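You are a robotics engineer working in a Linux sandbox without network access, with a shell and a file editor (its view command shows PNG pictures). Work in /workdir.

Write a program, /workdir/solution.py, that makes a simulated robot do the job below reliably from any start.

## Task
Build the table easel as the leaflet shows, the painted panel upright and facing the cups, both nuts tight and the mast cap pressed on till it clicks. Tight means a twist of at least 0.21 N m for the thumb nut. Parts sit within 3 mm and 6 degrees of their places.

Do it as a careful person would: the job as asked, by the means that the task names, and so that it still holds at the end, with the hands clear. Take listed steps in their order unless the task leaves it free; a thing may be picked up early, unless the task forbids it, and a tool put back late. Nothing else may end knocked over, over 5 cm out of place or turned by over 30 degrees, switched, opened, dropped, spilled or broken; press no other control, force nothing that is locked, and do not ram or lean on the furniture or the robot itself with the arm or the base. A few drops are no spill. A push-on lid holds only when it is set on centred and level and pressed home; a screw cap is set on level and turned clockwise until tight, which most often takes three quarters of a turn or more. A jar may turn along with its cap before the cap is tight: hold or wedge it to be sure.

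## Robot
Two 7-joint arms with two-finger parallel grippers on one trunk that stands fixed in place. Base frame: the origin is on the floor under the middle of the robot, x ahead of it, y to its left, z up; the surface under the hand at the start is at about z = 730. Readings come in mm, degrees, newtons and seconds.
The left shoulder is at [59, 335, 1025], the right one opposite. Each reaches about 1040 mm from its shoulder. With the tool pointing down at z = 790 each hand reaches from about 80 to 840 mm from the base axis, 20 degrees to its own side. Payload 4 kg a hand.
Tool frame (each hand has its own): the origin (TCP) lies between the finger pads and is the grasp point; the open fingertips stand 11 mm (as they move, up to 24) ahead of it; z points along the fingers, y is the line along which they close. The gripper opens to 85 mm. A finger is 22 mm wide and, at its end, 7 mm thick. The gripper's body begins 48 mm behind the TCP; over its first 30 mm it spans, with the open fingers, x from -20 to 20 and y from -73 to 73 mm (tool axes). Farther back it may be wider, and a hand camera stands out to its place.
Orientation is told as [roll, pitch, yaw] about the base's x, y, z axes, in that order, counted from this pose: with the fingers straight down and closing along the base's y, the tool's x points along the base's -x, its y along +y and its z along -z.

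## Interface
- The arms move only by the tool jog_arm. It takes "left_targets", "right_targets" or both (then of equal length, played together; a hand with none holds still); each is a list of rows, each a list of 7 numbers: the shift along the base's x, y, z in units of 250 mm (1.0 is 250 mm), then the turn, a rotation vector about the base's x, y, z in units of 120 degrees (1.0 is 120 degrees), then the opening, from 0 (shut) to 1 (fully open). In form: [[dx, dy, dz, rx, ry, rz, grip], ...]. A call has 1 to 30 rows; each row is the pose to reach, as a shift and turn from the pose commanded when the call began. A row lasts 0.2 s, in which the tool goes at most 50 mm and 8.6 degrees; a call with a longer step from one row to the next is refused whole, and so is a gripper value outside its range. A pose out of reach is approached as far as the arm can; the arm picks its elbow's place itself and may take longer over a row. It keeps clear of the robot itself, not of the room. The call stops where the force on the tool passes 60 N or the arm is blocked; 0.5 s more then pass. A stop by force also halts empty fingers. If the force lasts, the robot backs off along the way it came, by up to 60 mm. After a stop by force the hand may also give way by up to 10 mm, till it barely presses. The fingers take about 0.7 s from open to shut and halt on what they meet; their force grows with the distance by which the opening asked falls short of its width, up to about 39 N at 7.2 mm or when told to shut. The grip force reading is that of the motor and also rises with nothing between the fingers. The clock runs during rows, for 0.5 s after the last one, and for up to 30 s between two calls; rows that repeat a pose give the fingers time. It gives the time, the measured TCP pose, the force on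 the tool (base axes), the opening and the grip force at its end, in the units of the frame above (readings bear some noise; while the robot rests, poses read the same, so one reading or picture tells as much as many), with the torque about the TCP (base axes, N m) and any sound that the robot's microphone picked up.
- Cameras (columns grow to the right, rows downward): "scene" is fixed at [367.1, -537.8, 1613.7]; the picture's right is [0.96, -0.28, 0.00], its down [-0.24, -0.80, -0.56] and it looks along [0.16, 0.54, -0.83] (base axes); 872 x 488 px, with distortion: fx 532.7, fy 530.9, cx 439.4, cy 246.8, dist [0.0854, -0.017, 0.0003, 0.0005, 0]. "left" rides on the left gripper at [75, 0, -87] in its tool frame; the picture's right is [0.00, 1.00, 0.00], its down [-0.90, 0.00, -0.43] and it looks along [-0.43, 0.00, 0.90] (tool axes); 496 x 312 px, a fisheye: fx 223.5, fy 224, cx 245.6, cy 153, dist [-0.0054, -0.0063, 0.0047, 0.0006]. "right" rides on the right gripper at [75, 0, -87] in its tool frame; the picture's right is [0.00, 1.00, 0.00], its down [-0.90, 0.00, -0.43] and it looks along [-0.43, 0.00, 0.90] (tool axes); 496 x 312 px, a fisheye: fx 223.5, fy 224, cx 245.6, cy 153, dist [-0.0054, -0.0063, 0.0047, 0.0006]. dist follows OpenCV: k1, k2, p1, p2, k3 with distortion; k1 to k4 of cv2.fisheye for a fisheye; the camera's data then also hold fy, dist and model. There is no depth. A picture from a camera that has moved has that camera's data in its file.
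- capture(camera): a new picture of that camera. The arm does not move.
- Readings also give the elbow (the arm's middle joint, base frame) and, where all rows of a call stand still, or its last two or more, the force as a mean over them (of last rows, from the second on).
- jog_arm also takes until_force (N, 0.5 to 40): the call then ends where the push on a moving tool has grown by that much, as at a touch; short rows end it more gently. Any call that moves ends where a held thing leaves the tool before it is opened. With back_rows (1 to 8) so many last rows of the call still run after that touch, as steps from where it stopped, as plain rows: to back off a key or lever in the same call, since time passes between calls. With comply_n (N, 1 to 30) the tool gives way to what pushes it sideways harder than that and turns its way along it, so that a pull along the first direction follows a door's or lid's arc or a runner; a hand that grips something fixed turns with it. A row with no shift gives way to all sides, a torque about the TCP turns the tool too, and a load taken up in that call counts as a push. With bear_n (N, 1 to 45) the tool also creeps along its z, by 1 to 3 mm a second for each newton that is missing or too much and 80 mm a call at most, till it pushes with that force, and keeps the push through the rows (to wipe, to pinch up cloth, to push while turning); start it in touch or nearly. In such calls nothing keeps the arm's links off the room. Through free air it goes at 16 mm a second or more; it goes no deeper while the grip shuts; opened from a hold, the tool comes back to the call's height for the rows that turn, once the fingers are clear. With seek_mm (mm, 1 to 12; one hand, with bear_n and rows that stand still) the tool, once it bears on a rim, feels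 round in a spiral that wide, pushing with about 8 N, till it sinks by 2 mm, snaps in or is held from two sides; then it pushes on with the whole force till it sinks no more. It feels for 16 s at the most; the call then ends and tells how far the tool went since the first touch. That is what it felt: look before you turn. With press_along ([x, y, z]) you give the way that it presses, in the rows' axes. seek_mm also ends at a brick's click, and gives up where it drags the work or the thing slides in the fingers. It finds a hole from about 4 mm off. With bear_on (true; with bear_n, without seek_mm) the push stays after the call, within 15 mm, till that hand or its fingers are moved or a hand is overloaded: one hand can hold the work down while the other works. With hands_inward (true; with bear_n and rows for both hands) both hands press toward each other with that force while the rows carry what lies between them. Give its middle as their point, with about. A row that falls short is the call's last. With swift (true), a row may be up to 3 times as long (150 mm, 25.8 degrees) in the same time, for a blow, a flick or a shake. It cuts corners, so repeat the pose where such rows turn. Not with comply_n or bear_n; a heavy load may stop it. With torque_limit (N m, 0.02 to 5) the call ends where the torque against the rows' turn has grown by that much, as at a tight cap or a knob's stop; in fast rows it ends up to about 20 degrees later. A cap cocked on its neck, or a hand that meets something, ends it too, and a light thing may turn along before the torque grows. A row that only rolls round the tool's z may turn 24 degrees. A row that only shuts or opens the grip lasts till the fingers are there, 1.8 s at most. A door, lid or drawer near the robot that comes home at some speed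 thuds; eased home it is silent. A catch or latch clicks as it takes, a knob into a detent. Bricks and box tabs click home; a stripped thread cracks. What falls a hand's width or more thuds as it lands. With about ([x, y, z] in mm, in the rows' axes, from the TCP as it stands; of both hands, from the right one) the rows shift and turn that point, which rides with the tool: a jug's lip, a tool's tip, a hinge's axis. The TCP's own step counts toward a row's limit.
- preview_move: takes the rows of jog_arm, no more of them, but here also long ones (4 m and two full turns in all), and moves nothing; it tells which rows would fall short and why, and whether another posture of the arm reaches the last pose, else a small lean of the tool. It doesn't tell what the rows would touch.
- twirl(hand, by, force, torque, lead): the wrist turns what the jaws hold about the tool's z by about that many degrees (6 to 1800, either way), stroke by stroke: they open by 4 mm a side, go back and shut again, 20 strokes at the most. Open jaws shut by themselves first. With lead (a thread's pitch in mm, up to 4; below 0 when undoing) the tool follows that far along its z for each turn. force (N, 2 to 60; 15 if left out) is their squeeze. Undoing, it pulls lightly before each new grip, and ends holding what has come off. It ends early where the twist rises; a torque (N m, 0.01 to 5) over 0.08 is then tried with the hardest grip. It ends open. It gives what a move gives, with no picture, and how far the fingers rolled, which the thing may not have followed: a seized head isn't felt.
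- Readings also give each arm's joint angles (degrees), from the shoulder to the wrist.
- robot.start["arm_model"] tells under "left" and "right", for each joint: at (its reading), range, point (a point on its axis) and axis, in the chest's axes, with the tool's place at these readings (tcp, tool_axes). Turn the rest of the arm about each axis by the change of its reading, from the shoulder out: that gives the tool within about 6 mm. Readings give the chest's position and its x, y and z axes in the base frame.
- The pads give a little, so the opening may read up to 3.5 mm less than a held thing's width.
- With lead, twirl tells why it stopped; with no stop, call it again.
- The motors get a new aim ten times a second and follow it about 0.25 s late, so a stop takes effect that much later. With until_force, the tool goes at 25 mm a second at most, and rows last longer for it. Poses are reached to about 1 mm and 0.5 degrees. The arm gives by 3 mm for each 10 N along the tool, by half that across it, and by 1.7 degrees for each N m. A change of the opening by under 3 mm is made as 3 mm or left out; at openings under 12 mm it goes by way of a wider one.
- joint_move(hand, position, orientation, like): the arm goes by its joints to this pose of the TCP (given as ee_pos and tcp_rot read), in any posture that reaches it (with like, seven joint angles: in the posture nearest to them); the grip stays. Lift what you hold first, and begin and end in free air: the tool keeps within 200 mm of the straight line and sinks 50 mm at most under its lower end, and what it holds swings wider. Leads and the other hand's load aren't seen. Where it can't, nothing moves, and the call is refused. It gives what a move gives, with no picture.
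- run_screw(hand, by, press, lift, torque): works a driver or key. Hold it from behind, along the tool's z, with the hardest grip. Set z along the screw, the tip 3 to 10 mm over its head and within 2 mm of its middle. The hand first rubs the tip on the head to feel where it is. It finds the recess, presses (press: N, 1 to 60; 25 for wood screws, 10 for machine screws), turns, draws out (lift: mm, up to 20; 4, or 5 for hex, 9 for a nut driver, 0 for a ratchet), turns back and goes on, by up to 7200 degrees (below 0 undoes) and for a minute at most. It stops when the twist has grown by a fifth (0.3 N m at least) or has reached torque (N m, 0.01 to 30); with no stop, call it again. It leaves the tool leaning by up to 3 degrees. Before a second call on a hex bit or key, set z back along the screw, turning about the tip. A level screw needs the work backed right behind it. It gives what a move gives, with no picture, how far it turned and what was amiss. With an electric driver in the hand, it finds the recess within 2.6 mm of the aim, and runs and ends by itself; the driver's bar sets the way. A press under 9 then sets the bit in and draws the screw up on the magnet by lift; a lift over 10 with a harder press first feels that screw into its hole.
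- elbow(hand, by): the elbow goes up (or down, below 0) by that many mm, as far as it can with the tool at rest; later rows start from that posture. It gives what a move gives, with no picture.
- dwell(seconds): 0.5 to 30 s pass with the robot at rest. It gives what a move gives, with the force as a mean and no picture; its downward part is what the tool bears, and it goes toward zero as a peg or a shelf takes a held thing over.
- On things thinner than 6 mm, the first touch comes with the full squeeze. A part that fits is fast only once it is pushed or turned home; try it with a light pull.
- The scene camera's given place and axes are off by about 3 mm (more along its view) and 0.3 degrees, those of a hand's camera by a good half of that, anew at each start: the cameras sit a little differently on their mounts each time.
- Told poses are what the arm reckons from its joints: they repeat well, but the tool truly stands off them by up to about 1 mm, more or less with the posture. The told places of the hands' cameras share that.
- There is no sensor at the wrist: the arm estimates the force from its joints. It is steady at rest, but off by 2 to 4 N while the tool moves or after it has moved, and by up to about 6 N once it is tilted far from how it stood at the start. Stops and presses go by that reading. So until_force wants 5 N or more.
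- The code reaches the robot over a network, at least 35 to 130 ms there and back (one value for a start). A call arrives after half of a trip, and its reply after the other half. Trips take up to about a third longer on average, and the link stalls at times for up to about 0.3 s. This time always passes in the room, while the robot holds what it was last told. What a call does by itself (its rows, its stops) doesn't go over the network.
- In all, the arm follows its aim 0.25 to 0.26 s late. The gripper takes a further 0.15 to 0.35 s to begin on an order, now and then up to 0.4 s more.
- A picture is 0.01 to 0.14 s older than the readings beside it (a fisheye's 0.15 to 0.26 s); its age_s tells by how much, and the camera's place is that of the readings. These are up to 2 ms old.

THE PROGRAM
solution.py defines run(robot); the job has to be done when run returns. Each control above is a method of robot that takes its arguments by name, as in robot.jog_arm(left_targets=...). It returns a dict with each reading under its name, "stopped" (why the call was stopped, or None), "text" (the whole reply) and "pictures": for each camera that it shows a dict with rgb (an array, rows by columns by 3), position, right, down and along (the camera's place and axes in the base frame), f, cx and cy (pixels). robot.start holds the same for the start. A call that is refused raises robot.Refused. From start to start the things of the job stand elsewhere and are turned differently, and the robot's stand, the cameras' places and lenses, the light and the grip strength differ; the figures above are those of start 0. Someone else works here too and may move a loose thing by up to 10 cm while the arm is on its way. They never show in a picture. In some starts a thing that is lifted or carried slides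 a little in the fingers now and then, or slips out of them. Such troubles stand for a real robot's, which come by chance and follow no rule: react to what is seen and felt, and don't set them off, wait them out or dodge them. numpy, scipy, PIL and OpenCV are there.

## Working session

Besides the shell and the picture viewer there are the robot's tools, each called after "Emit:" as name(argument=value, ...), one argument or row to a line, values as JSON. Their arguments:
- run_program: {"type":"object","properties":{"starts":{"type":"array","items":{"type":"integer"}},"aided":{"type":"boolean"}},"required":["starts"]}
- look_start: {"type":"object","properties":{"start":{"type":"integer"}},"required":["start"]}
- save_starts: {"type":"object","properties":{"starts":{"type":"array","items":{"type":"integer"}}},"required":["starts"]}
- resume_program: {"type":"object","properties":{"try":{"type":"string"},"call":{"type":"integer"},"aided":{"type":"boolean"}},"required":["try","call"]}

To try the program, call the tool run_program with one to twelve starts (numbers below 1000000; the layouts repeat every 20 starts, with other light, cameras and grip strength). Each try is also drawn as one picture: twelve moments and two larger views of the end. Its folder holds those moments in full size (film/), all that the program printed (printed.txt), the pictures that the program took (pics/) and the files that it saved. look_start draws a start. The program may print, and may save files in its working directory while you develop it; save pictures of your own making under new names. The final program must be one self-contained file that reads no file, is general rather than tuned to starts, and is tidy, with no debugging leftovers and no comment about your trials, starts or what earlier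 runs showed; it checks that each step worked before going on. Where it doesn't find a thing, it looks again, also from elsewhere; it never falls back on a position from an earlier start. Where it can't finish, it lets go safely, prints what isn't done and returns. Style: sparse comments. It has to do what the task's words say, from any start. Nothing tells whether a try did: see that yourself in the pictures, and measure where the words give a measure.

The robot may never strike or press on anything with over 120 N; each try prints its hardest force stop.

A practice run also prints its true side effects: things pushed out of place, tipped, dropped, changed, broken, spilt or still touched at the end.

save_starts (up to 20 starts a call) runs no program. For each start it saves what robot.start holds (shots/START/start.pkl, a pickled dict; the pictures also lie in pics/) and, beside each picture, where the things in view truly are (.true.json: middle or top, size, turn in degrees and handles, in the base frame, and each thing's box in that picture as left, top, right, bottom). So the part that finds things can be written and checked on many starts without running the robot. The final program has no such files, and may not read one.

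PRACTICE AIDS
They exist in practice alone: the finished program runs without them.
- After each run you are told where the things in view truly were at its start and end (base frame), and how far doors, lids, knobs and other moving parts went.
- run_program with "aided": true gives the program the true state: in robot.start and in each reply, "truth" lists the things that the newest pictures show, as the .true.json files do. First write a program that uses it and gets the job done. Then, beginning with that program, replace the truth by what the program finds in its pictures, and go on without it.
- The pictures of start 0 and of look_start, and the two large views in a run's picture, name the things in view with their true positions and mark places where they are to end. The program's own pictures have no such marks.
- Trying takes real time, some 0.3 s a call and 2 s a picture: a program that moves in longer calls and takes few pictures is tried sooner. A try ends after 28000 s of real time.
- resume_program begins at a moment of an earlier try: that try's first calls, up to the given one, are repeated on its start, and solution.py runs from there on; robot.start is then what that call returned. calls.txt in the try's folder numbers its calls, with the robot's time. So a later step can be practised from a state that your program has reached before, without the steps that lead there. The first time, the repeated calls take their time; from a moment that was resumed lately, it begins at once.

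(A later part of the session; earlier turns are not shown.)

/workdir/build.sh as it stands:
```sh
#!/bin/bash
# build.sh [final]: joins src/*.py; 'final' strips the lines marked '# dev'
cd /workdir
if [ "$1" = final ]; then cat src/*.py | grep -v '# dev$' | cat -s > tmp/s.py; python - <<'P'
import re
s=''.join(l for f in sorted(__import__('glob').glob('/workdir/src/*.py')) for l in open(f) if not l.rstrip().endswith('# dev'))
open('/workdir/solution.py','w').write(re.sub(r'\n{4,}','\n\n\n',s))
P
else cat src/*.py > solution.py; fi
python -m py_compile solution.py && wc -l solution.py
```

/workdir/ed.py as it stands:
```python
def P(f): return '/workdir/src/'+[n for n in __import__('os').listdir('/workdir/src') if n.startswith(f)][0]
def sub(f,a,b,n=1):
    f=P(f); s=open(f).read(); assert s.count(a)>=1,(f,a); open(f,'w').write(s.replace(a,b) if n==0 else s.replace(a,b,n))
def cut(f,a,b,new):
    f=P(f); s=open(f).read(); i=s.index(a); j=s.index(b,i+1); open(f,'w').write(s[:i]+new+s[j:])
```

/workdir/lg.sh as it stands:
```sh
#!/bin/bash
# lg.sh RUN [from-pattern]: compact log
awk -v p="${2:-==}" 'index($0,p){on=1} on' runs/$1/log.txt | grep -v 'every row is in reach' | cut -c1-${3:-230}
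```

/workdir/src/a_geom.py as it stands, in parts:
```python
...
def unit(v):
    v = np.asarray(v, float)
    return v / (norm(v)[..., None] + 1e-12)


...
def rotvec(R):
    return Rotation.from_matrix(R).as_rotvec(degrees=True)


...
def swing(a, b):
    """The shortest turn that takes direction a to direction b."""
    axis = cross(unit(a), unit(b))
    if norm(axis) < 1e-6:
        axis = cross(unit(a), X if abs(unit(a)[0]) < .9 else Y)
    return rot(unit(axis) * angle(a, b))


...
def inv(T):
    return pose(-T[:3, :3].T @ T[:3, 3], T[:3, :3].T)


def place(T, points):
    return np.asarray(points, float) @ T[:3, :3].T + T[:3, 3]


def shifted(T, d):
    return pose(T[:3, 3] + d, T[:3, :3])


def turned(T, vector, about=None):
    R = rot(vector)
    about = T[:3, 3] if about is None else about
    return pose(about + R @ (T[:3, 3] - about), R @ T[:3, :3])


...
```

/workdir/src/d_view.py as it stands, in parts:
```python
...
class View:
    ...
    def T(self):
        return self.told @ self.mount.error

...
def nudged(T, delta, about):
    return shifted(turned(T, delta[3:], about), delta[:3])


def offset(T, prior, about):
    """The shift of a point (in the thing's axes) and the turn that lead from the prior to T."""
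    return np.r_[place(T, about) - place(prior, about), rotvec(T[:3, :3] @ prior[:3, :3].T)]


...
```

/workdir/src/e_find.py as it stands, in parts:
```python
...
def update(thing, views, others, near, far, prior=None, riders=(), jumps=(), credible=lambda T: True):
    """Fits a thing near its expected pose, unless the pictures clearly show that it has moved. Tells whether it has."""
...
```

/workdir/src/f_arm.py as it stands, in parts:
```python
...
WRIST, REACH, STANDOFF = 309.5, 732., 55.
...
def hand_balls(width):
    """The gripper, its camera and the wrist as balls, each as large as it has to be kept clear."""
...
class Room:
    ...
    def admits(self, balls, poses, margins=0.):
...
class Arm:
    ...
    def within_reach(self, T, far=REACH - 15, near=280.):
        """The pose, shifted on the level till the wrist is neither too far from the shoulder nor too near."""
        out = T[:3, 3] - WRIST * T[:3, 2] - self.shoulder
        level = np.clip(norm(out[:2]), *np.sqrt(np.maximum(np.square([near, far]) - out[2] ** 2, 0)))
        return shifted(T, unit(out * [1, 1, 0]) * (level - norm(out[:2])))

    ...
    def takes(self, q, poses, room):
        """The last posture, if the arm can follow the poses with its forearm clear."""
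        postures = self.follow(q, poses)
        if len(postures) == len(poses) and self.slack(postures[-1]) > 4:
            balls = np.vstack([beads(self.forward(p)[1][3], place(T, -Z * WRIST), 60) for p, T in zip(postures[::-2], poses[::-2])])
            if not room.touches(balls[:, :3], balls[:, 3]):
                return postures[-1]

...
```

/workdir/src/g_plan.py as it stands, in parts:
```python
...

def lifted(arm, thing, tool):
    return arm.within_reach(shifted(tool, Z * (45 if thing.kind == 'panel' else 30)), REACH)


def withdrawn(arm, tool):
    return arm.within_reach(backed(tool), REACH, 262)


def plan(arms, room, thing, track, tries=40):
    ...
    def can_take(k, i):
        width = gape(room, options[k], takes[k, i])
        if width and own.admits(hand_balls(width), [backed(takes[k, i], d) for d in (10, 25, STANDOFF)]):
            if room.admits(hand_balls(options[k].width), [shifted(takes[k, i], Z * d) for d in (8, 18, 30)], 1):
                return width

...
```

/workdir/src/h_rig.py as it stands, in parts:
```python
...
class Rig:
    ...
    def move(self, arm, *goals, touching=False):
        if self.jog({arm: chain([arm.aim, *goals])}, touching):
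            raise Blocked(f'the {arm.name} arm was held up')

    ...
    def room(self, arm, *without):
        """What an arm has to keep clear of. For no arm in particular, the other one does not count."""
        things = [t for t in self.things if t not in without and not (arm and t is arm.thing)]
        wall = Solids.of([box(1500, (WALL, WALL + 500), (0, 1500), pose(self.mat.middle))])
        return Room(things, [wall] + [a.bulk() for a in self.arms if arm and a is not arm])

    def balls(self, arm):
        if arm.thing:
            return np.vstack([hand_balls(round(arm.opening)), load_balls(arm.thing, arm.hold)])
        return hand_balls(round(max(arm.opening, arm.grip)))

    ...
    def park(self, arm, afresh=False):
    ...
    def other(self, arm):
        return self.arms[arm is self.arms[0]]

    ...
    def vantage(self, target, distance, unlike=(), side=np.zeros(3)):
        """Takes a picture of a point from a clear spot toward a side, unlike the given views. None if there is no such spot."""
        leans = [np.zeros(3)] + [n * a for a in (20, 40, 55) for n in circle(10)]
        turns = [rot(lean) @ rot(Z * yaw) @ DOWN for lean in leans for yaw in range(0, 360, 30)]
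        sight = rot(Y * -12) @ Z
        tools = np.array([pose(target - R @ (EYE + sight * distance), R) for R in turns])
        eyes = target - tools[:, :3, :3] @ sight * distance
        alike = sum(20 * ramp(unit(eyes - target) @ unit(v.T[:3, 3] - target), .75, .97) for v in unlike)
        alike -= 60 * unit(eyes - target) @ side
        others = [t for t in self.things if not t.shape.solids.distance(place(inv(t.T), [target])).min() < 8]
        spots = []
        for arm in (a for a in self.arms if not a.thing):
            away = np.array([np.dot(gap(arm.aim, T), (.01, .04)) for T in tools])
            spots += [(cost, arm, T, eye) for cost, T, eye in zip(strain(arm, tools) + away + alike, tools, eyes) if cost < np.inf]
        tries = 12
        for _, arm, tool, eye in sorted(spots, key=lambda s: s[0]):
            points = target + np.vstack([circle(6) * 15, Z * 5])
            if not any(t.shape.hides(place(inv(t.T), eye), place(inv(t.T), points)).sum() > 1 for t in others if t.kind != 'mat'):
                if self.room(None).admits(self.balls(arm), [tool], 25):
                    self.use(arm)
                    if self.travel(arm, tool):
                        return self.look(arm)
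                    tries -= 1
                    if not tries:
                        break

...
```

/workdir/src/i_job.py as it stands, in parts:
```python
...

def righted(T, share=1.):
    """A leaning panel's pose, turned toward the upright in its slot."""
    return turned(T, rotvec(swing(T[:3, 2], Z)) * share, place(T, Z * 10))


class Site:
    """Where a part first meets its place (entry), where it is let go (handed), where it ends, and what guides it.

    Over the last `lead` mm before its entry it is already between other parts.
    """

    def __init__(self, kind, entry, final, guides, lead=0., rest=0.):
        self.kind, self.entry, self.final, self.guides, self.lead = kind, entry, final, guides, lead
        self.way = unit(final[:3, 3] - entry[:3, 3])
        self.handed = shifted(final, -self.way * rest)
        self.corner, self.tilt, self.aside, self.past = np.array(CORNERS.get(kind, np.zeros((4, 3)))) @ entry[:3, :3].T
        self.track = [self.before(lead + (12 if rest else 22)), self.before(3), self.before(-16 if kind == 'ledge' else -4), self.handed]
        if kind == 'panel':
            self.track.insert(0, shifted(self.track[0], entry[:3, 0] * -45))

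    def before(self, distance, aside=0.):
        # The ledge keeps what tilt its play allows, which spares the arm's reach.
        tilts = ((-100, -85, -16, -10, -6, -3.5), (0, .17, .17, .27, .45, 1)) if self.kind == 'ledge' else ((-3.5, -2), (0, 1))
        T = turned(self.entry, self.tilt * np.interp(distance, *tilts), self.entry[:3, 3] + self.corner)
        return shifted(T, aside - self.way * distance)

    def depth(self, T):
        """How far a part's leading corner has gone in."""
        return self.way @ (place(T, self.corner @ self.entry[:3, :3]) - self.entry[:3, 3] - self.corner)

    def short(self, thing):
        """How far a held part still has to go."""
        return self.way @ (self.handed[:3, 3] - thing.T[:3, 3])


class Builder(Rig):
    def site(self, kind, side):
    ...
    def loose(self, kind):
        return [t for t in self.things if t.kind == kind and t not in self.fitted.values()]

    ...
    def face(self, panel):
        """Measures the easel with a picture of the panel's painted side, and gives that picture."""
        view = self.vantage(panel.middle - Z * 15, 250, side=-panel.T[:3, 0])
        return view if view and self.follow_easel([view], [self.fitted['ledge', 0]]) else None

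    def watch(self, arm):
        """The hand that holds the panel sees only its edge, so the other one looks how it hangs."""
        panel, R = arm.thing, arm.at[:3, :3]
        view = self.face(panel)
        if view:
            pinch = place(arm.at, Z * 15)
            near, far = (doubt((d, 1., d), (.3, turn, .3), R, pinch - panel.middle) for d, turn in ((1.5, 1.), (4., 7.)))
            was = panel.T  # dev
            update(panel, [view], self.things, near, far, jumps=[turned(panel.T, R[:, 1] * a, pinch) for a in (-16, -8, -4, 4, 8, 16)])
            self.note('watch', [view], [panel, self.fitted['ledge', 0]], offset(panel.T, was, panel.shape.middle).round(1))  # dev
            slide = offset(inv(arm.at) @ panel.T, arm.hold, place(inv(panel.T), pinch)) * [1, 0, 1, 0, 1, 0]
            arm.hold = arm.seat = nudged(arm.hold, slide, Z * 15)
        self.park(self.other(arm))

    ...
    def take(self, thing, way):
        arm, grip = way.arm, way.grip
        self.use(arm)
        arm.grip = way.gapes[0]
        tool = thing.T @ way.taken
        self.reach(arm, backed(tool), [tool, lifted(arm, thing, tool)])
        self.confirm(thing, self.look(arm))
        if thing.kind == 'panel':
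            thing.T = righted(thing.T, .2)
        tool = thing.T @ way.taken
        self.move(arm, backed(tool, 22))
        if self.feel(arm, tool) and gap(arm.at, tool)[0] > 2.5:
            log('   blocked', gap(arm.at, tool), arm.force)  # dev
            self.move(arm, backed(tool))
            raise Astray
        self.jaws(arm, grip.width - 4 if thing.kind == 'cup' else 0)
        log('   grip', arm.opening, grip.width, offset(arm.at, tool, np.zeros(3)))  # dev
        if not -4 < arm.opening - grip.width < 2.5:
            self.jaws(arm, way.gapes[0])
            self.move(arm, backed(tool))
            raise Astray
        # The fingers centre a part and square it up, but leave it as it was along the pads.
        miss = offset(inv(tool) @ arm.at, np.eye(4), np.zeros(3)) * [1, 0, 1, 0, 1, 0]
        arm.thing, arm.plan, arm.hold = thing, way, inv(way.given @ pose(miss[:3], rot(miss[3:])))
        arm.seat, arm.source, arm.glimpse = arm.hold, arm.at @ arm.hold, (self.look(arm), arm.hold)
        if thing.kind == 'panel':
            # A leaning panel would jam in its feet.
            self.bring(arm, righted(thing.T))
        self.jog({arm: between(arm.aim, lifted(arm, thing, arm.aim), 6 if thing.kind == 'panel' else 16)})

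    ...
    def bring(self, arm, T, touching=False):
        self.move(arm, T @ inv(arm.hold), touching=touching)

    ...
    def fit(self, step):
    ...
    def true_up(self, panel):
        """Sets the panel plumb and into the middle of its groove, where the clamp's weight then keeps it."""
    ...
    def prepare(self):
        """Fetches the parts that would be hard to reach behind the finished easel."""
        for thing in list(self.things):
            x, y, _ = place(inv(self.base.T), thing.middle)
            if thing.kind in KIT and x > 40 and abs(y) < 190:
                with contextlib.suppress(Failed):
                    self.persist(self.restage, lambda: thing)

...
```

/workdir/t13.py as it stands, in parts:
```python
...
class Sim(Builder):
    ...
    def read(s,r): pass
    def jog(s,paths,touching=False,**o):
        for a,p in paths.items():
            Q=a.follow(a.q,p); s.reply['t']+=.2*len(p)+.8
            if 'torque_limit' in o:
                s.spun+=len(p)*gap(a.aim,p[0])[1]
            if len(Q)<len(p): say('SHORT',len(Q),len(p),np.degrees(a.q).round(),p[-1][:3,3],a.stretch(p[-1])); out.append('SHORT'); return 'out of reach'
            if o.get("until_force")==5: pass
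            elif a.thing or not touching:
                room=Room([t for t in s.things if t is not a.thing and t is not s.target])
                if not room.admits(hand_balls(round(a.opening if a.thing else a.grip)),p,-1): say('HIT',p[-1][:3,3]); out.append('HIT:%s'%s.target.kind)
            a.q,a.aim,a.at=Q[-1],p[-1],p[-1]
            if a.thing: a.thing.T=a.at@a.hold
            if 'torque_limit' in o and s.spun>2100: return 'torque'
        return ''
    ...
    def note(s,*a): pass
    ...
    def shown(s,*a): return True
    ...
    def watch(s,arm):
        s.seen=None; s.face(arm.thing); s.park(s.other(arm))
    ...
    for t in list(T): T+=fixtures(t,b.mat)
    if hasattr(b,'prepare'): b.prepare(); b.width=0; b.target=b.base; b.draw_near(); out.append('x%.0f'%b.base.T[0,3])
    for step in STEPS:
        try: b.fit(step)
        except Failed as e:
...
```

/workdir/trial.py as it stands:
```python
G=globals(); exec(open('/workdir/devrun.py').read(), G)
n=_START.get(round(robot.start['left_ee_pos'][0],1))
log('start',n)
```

```bash
cd /workdir && python - <<'P'
from ed import *
sub('h',"if self.room(None).admits(self.balls(arm), [tool], 25):","if rooms[arm].admits(self.balls(arm), [tool], 25):")
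sub('h',"        tries = 12\n","        tries, rooms = 12, {arm: self.room(arm if self.other(arm).thing else None) for arm in self.arms}\n")
sub('i',"        view = self.vantage(panel.middle - Z * 15, 250, side=-panel.T[:3, 0])\n","        side = unit(-panel.T[:3, 0] - Y * .8 * sum(arm.side for arm in self.arms if arm.thing))\n        view = self.vantage(panel.middle - Z * 15, 250, side=side)\n")
P
cat > t35.py <<'P'
# only the panel steps of t13
s=open('t13.py').read()
s=s.replace("        try: b.fit(step)","        try:\n            if step[0] not in ('panel',):\n                th=b.loose(step[0])[0]; th.T=b.site(*step).final; b.fitted[step]=th\n            else: b.fit(step)").replace("if hasattr(b,'prepare'): b.prepare(); b.width=0;","if hasattr(b,'prepare'): b.prepare(); b.width=0;")
exec(s)
P
(python t35.py 0 2 4 6 8 10 12 14 16 18 > tmp/p0.txt 2>&1 & python t35.py 1 3 5 7 9 11 13 15 17 19 > tmp/p1.txt 2>&1; wait); sort -n tmp/p0.txt tmp/p1.txt
```

```text
0 [50.  0.] t62 p8 u0 cpu0 x661 F0.38 F0.93 N1
1 [0. 0.] t62 p8 u0 cpu0 x611 F0.39 F0.93 N1
2 [  0. 100.] t88 p14 u0 cpu1 R:cup x612 F0.39 F0.93 N1
3 [-50. 100.] t62 p8 u0 cpu0 x561 HIT:panel F0.38 F0.82 N1
4 [-100. -100.] t65 p8 u0 cpu0 x511 F0.29 F0.93 N1
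5 [-50.   0.] t63 p8 u0 cpu0 x560 F0.28 F0.93 N1
6 [-50.   0.] t67 p8 u1 cpu0 x561 F0.29 F0.93 N1
7 [50. 50.] t66 p8 u1 cpu0 x661 F0.39 F0.93 N1
8 [-50. -50.] t85 p13 u0 cpu0 R:cup x561 F0.29 F0.93 N1
9 [ 50. 100.] t90 p14 u0 cpu1 R:cup x661 F0.38 F0.94 N1
10 [-100.  100.] t69 p8 u1 cpu0 x511 HIT:panel F0.64 F0.82 N1
11 [-50. -50.] t84 p13 u0 cpu0 R:cup x561 F0.29 F0.93 N1
12 [-50.   0.] t63 p8 u0 cpu0 x561 F0.28 F0.93 N1
13 [50. 50.] t67 p8 u1 cpu0 x661 F0.39 F0.93 N1
14 [100. -50.] t81 p9 u0 cpu0 x671 F0.39 F0.93 N1
15 [0. 0.] t62 p8 u0 cpu0 x611 F0.38 F0.93 N1
16 [100.  50.] t99 p14 u0 cpu0 R:cup x686 F0.39 F0.93 N1
17 [50. 50.] t66 p8 u1 cpu0 x661 F0.38 F0.93 N1
18 [ 0. 50.] t68 p8 u0 cpu1 x611 F0.29 F0.93 N1
19 [-50. 100.] t95 p13 u1 cpu1 R:cup x561 F0.64 F0.82 N1
```

```bash
cd /workdir && sed -i 's/Y \* .8 \* sum(arm.side/Y * .25 * sum(arm.side/' src/i_job.py && sed -i "s/say('HIT',p\[-1\]\[:3,3\]);/say('HIT',p[-1][:3,3],a.name,[t.kind for t in s.things if t is not a.thing and t is not s.target and not Room([t]).admits(hand_balls(round(a.opening if a.thing else a.grip)),p,-1)]);/" t13.py && python t35.py 3 | cut -c1-200; (python t35.py 0 2 4 6 8 10 12 14 16 18 > tmp/p0.txt 2>&1 & python t35.py 1 3 5 7 9 11 13 15 17 19 > tmp/p1.txt 2>&1; wait); sort -n tmp/p0.txt tmp/p1.txt | awk '{printf "%s:%s %s; ", $1, $(NF-2), $(NF-1)}'
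```

```text
plan ('panel', 0) left w4 [  0.  36. 138.] c14.7 (z[ 0.1 -0.3 -1. ] x[ 0.   1.  -0.3] s653) (z[-0.  -0.3 -1. ] x[ 0.   1.  -0.3] s541) (18, 18)
HIT [590.95 -90.39 949.39] left ['mast']
   unwound right [-66.  40. -87.  74.  40. 100. 109.] [-44.  20. -29.  75.  10.  87. 136.] 3.9s (0.0, 0.0)
   nudged left 4 [0. 0. 0.] [0. 0. 0.]
3 [-50. 100.] t66 p8 u1 cpu0 x561 HIT:panel F0.64 F0.82 N1
0:F0.38 F0.93; 1:F0.39 F0.93; 2:F0.64 F0.93; 3:F0.64 F0.82; 4:F0.29 F0.93; 5:F0.28 F0.93; 6:F0.29 F0.93; 7:F0.39 F0.93; 8:F0.29 F0.93; 9:F0.38 F0.94; 10:F0.64 F0.82; 11:F0.29 F0.93; 12:F0.28 F0.93; 13:F0.39 F0.93; 14:F0.64 F0.93; 15:F0.38 F0.93; 16:F0.64 F0.93; 17:F0.38 F0.93; 18:F0.29 F0.93; 19:F0.64 F0.82; 
```

```bash
cd /workdir && python - <<'P'
from ed import *
sub('i',"view = self.vantage(panel.middle - Z * 15, 250, side=side)","view = self.vantage(panel.middle - Z * 30, 290, side=side)")
cut('i',"def righted(","class Site:","")
cut('g',"def lifted(","def withdrawn",'''def righted(T, share=1.):
    """A leaning panel's pose, turned toward the upright in its slot."""
    return turned(T, rotvec(swing(T[:3, 2], Z)) * share, place(T, Z * 10))


def freed(thing, tool):
    """Where the hand starts to lift a thing. A leaning panel would jam in its feet."""
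    return righted(thing.T) @ inv(thing.T) @ tool if thing.kind == 'panel' else tool


def lifted(arm, thing, tool):
    return arm.within_reach(shifted(freed(thing, tool), Z * (45 if thing.kind == 'panel' else 30)), REACH)


''')
sub('g',"if room.admits(hand_balls(options[k].width), [shifted(takes[k, i], Z * d) for d in (8, 18, 30)], 1):",
 "rising = [shifted(freed(thing, takes[k, i]), Z * d) for d in (8, 18, 30)]\n            if room.admits(hand_balls(options[k].width), rising, 6 if thing.kind == 'panel' else 1):")
sub('i',"""            # A leaning panel would jam in its feet.
            self.bring(arm, righted(thing.T))
""","""            self.move(arm, freed(thing, arm.aim))
""")
P
(python t35.py 0 2 4 6 8 10 12 14 16 18 > tmp/p0.txt 2>&1 & python t35.py 1 3 5 7 9 11 13 15 17 19 > tmp/p1.txt 2>&1; wait); sort -n tmp/p0.txt tmp/p1.txt | sed 's/.* x[0-9]* / /' | tr '\n' ';'
```

```text
 F0.83 F0.94 N1; F0.47 F0.94 N1; F0.83 F0.84 N1; HIT:panel F0.83 F0.84 N1; F0.47 F0.94 N1; F0.47 F0.94 N1; F0.47 F0.94 N1; F0.83 F0.94 N1; F0.47 F0.94 N1; F0.83 F0.95 N1; HIT:panel F0.79 F0.84 N1; F0.47 F0.94 N1; F0.47 F0.94 N1; F0.83 F0.94 N1; F0.83 F0.95 N1; F0.47 F0.94 N1; F0.83 F0.94 N1; F0.83 F0.94 N1; F0.47 F0.94 N1; F0.83 F0.84 N1;
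```

```bash
cd /workdir && sed -i "s/\[t.kind for t in s.things if t is not a.thing and t is not s.target and not Room/[(t.kind,t.middle,a.aim[:3,3],len(p)) for t in s.things if t is not a.thing and t is not s.target and not Room/" t13.py && python t35.py 3 | cut -c1-250 | head -3; grep -n "EYE\b.*=\|^WRIST\|^REACH\|^STANDOFF\|STANDOFF.*=" src/*.py | head
```

```text
plan ('panel', 0) left w4 [  0.  36. 138.] c14.7 (z[ 0.1 -0.3 -1. ] x[ 0.   1.  -0.3] s653) (z[-0.  -0.3 -1. ] x[ 0.   1.  -0.3] s541) (18, 18)
HIT [590.95 -90.39 949.39] left [('mast', array([560.54, 155.19, 957.52]), array([537.3, 323. , 998.2]), 35)]
   unwound right [ 13.  23.  58.  77. -19.  90. 163.] [-44.  20. -29.  75.  10.  87. 136.] 5.3s (0.0, 0.0)
src/d_view.py:5:EYE = np.array([75., 0, -87])
src/f_arm.py:5:WRIST, REACH, STANDOFF = 309.5, 732., 55.
```

```bash
cd /workdir && python - <<'P'
from ed import *
cut('i',"            was = panel.T  # dev\n            update(panel, [view], self.things, near, far, jumps=[turned(panel.T, R","        self.park(self.other(arm))",
'''            jumps = [turned(panel.T, R[:, 1] * a, pinch) for a in (-16, -8, -4, 4, 8, 16)]
            was = panel.T  # dev
            if update(panel, [view], self.things, near, far, jumps=jumps):
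                slide = offset(inv(arm.at) @ panel.T, arm.hold, place(inv(panel.T), pinch)) * [1, 0, 1, 0, 1, 0]
                arm.hold = arm.seat = nudged(arm.hold, slide, Z * 15)
            self.note('watch', [view], [panel, self.fitted['ledge', 0]], offset(panel.T, was, panel.shape.middle).round(1))  # dev
''')
P
for s in 8 1; do ./lg.sh 020_start$s "('ledge'" 200 | awk '/rail/{exit} 1'; done; grep -h -A12 "('ledge'" runs/020_start{0,2,3,9,14,16}/log.txt | grep -c peck;  grep -h "peck\|angled.*ledge" runs/020_start*/log.txt | cut -c1-100
```

```text
== ('ledge', 0) t=230.0 cpu=39 mem=186
plan ('ledge', 0) right w50 [-7.  0. 10.] c7.0 (z[-0.   0.1 -1. ] x[-0.1  1.   0.1] s394) (z[ 0.  -0.1 -1. ] x[ 0.  -1.   0.1] s636) (64, 64)
235 take #[48] ledge m0.75 e[-0.8 -0.1 -0. ] t1/0 [-1.1  0.5 -0.  -0.2 -0.   0. ]
   grip 50.0 50 [-0.07 -0.03 -0.01 -0.11 -0.18 -0.12]
249 sight #[50] ledge m0.65 e[ 0.5  0.4 -0.5] t15/16 upright m0.58 e[0.5 1.  0. ] t0/0 upright m0.00 e[0.6 0.9 0. ] t0/0 hold [ 0.4 -0.3  0.2 -0.1  0.5  0. ] site [-0.2  1.3  0.   0.   0.  -0.1]
251 sight #[51] ledge m0.60 e[ 0.3 -0.5 -0.6] t15/16 upright m0.61 e[ 0.7  0.7 -0. ] t0/0 upright m0.00 e[ 1.6  0.6 -0. ] t0/0 hold [ 0.1 -0.   0.   0.   0.1 -0.1] site [ 0.6 -0.4 -0.   0.   0.  -0.3]
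   landed True 0.6 0.5 [0.6 0.  0.7] [ 0.04 -0.02  0.15]
   peck 0.0 0.5 sunk -0.2 [-0.8 -0.2  1. ] [-0.2  -0.2   0.14]
   peck 0.6 1.3 sunk 0.1 [ 0.4  0.6 -0.2] [-0.22 -0.06  0.13]
   peck -0.6 -0.0 sunk 2.7 [-1.2  0.8  0.1] [-0.44 -0.26  0.17]
   peck 0.0 0.1 sunk 2.6 [-0.4  0.2  0.5] [-0.11 -0.16 -0.08]
   peck -1.2 -0.9 sunk 2.5 [ 0.1  0.6 -0.8] [-0.12 -0.08 -0.18]
   peck 0.6 1.2 sunk 3.1 [ 0.3 -1.  -1.5] [ 0.12 -0.25 -0.04]
   peck -1.8 -1.3 sunk 7.1 [0.4 0.9 0.8] [-0.23 -0.15  0.01]
   drawn 3.2 [ 0.1  0.2 -2.4] [-0.1  -0.12 -0.04]
288 angled #[52] ledge m0.63 e[-0.1 -0.2 -0.6] t4/5 False [14.52 13.14] [-1.2 -0.5 -1.7] [ 0.11 -0.2   0.09]
   home True left 93.1 off [1.5 0.6 0. ] [-1.5 -0.8 -1.4] [ 0.08 -0.14  0.12]
   home True left 93.0 off [1.6 1.  0. ] [-1.6 -0.9 -2.5] [-0.01 -0.15  0.17]
   heard thud
   miss [ 1.68  0.66  1.12  0.42 -0.41  0.04]
295 done #[53] ledge m0.73 e[0.6 0.9 0.5] t0/1 [-1.1  0.2  0.   0.1  0.   0.2]
== ('ledge', 0) t=137.4 cpu=31 mem=173
plan ('ledge', 0) left w50 [-7.  0. 10.] c7.7 (z[-0.   0.1 -1. ] x[0.  1.  0.1] s494) (z[-0.   0.1 -1. ] x[-0.   1.   0.1] s645) (64, 64)
   miss [-1.1  -0.4   0.3   0.1  -0.17 -0.3 ]
150 take #[36] ledge m0.74 e[ 0.2 -0.  -0.4] t0/0 [-0.3  0.4 -0.  -0.3  0.1 -0.1]
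   grip 49.9 50 [ 0.2  -0.14  0.47  0.09 -0.13  0.01]
   slip? 0.78 0.32 [ 0.7  0.6 -2.2  1.6  0.   0.2]
159 sight #[38] ledge m0.50 e[ 0.   0.5 -0.3] t15/15 upright m0.00 e[-0.3 -0.1 -0.1] t0/0 upright m0.64 e[-1.1 -0.3 -0. ] t0/0 hold [0.4 0.2 0.3 0.  0.6 0.1] site [-1.5 -0.1 -0.   0.   0.   0.1]
160 sight #[39] ledge m0.56 e[-0.2  0.6 -0.6] t15/15 upright m0.00 e[ 0.2 -0.2 -0. ] t0/0 upright m0.60 e[ 0.1 -0.2  0. ] t0/0 hold [-0.   0.  -0.  -0.   0.   0.1] site [ 1.   0.   0.   0.   0.  -0.3]
   landed True 0.9 0.9 [ 1.2 -1.7  0.2] [0.19 0.26 0.04]
   peck 0.0 -1.0 sunk -0.0 [ 1.2 -3.1 -1.2] [0.42 0.13 0.2 ]
   peck 0.6 -0.6 sunk 2.2 [ 2.9 -1.6 -0.7] [0.14 0.27 0.24]
   peck 1.2 -0.1 sunk 3.0 [-0.1 -2.8 -0.2] [ 0.36 -0.12  0.31]
   peck 0.0 -1.2 sunk 2.7 [-0.1 -1.4  1.6] [ 0.26 -0.01  0.2 ]
   peck 1.8 -0.0 sunk 2.9 [ 0.8 -1.2 -0.1] [0.13 0.1  0.19]
   peck -0.6 -2.5 sunk 2.8 [-1.  -0.9 -0.2] [ 0.09 -0.16  0.08]
   peck 0.9 -0.9 sunk 2.6 [ 1.5 -1.8 -0.4] [0.23 0.14 0.2 ]
   peck 0.3 -1.8 sunk 2.5 [-1.4 -0.6  0.2] [ 0.1  -0.29  0.  ]
   peck 1.5 -1.1 sunk 2.6 [ 0.1 -0.4  0.4] [ 0.08 -0.05  0.1 ]
   peck -0.3 -2.8 sunk 2.3 [ 3.3 -2.2  0.8] [0.45 0.42 0.26]
   peck 2.3 0.2 sunk 2.7 [ 1.1 -1.6  0.8] [0.31 0.21 0.17]
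   peck -1.1 -2.6 sunk 2.1 [ 0.9 -1.5 -0.6] [0.33 0.15 0.14]
   moved upright 51 72 170 1 [-0.2 -0.9  0.   0.5 -0.1 -0.3]
213 sight #[40] ledge m0.50 e[ 0.7  0.2 -0.8] t15/15 upright m0.00 e[ 1.  -0.1 -0. ] t0/0 upright m0.53 e[-0.6 -1.   0. ] t1/0 hold [-0.1 -0.   0.2  0.  -0.8 -0.1] site [ 0.4 -0.6 -0.   0.   0.   0.2]
   miss [ 4.49 -1.9  -0.38 -0.57  0.67 -0.74]
   landed False 3.5 6.0 [ 0.1 -3.1  5.1] [0.66 0.13 0.08]
   peck 0.0 -0.1 sunk 0.4 [ 1.7  0.2 -0.1] [ 0.11  0.15 -0.11]
   peck 0.6 0.5 sunk 1.1 [ 1.4 -0.8  0.3] [0.38 0.08 0.02]
   peck -0.6 -0.7 sunk 1.3 [ 1.2 -1.8  0.2] [0.45 0.06 0.07]
   peck 1.2 0.3 sunk 3.8 [-0.6 -1.8  5.2] [ 0.11 -0.18  0.09]
   drawn 3.4 [ 1.4 -3.2 -2.1] [0.42 0.01 0.09]
238 angled #[41] ledge m0.62 e[ 0.2 -0.5 -0.7] t4/4 False [14.93 12.84] [ 0.4 -2.3  0.3] [0.24 0.17 0.08]
   home True left 89.8 off [1.5 0.9 0. ] [-0.4 -1.8 -1.1] [ 0.19 -0.1  -0.11]
   home False left -0.2 off [1.  0.8 0. ] [-1.6 -1.2  2.8] [0.54 0.05 0.22]
   miss [ 1.19  0.12  0.22  0.62 -0.28  0.29]
248 done #[42] ledge m0.60 e[-0.2  0.3  0.5] t0/1 [-0.  -0.1 -0.  -0.1  0.1 -0.2]
11
   peck 0.0 -0.3 sunk -0.4 [-0.2 -1.4 -0.9] [0.21 0.01 0.19]
   peck 0.6 0.6 sunk 5.3 [0.3 0.5 2.3] [ 0.32 -0.15  0.09]
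177 angled #[40] ledge m0.66 e[ 0.1  0.4 -0.6] t4/4 False [11.21 14.31] [-0.6 -0.1 -1.8] [ 0.   -0.0
   peck 0.0 -1.0 sunk -0.0 [ 1.2 -3.1 -1.2] [0.42 0.13 0.2 ]
   peck 0.6 -0.6 sunk 2.2 [ 2.9 -1.6 -0.7] [0.14 0.27 0.24]
   peck 1.2 -0.1 sunk 3.0 [-0.1 -2.8 -0.2] [ 0.36 -0.12  0.31]
   peck 0.0 -1.2 sunk 2.7 [-0.1 -1.4  1.6] [ 0.26 -0.01  0.2 ]
   peck 1.8 -0.0 sunk 2.9 [ 0.8 -1.2 -0.1] [0.13 0.1  0.19]
   peck -0.6 -2.5 sunk 2.8 [-1.  -0.9 -0.2] [ 0.09 -0.16  0.08]
   peck 0.9 -0.9 sunk 2.6 [ 1.5 -1.8 -0.4] [0.23 0.14 0.2 ]
   peck 0.3 -1.8 sunk 2.5 [-1.4 -0.6  0.2] [ 0.1  -0.29  0.  ]
   peck 1.5 -1.1 sunk 2.6 [ 0.1 -0.4  0.4] [ 0.08 -0.05  0.1 ]
   peck -0.3 -2.8 sunk 2.3 [ 3.3 -2.2  0.8] [0.45 0.42 0.26]
   peck 2.3 0.2 sunk 2.7 [ 1.1 -1.6  0.8] [0.31 0.21 0.17]
   peck -1.1 -2.6 sunk 2.1 [ 0.9 -1.5 -0.6] [0.33 0.15 0.14]
   peck 0.0 -0.1 sunk 0.4 [ 1.7  0.2 -0.1] [ 0.11  0.15 -0.11]
   peck 0.6 0.5 sunk 1.1 [ 1.4 -0.8  0.3] [0.38 0.08 0.02]
   peck -0.6 -0.7 sunk 1.3 [ 1.2 -1.8  0.2] [0.45 0.06 0.07]
   peck 1.2 0.3 sunk 3.8 [-0.6 -1.8  5.2] [ 0.11 -0.18  0.09]
238 angled #[41] ledge m0.62 e[ 0.2 -0.5 -0.7] t4/4 False [14.93 12.84] [ 0.4 -2.3  0.3] [0.24 0.17 
   peck 0.0 0.1 sunk 5.1 [-0.4 -0.1  3.4] [ 0.49 -0.26  0.07]
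280 angled #[48] ledge m0.69 e[ 0.2 -1.2  0.3] t4/4 False [11.58 12.18] [-1. -2. -1.] [ 0.35 -0.1   
   peck 0.0 0.4 sunk 5.6 [ 0.4 -0.8  3.8] [ 0.01 -0.1   0.06]
264 angled #[49] ledge m0.63 e[ 0.3  1.  -0.3] t4/5 False [12.36 12.59] [ 0.3 -0.2 -1.7] [ 0.   -0.0
   peck 0.0 -0.1 sunk 3.1 [-0.2  0.8 -1.2] [-0.37  0.01  0.09]
   peck 0.6 0.4 sunk 5.2 [-0.3  0.5  2.8] [-0.43 -0.16 -0.02]
330 angled #[66] ledge m0.67 e[ 0.2 -0.4 -0.5] t4/4 False [13.04 12.32] [ 0.9  0.2 -0.7] [-0.16  0.2
   peck 0.0 -0.1 sunk -0.1 [1.7 1.2 0.6] [0.01 0.45 0.11]
   peck 0.6 0.6 sunk 5.2 [1.8 0.9 4.7] [ 0.14  0.17 -0.02]
285 angled #[66] ledge m0.66 e[ 0.5 -0.  -0.1] t4/4 False [12.01 12.63] [0.4 1.1 1.8] [-0.08  0.2   
   peck 0.0 0.5 sunk -0.2 [-0.8 -0.2  1. ] [-0.2  -0.2   0.14]
   peck 0.6 1.3 sunk 0.1 [ 0.4  0.6 -0.2] [-0.22 -0.06  0.13]
   peck -0.6 -0.0 sunk 2.7 [-1.2  0.8  0.1] [-0.44 -0.26  0.17]
   peck 0.0 0.1 sunk 2.6 [-0.4  0.2  0.5] [-0.11 -0.16 -0.08]
   peck -1.2 -0.9 sunk 2.5 [ 0.1  0.6 -0.8] [-0.12 -0.08 -0.18]
   peck 0.6 1.2 sunk 3.1 [ 0.3 -1.  -1.5] [ 0.12 -0.25 -0.04]
   peck -1.8 -1.3 sunk 7.1 [0.4 0.9 0.8] [-0.23 -0.15  0.01]
288 angled #[52] ledge m0.63 e[-0.1 -0.2 -0.6] t4/5 False [14.52 13.14] [-1.2 -0.5 -1.7] [ 0.11 -0.2
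   peck 0.0 0.0 sunk 0.3 [ 1.6  0.4 -1.2] [-0.08  0.15  0.07]
   peck 0.6 0.2 sunk 2.3 [3.  1.6 0.2] [-0.19  0.23  0.07]
   peck 1.2 1.0 sunk 5.3 [ 0.6 -1.8  1.4] [ 0.3  -0.18  0.2 ]
261 angled #[52] ledge m0.62 e[ 0.1  0.9 -0.6] t4/4 False [12.25 13.29] [ 0.6  0.3 -2.3] [-0.02 -0.0
```

```bash
cd /workdir && python - <<'P'
from ed import *
sub('i',"((-100, -85, -16, -10, -6, -3.5), (0, .17, .17, .27, .45, 1))","((-100, -85, -18, -10, -6, -3.5), (0, .07, .07, .25, .45, 1))")
P
./build.sh; (python t13.py 0 14 9 > tmp/p0.txt 2>&1 & python t13.py 7 16 13 > tmp/p1.txt 2>&1; wait); cat tmp/p0.txt tmp/p1.txt
```

```text
2437 solution.py
0 [50.  0.] t781 p105 u4 cpu12 x661 F0.84 HIT:clamp F0.95 N1
14 [100. -50.] t786 p114 u3 cpu14 x671 R:upright F0.83 HIT:clamp F0.95 N1
9 [ 50. 100.] t796 p112 u4 cpu10 R:cup x661 SHORT F0.83 HIT:clamp F0.95 N1
7 [50. 50.] t789 p108 u2 cpu23 x661 w0/200 F0.83 HIT:clamp F0.95 N1
16 [100.  50.] t961 p109 u2 cpu9 R:cup x686 w14/120 F0.83 F0.95 N1
13 [50. 50.] t792 p107 u1 cpu15 x661 w0/200 F0.83 F0.95 N1
```

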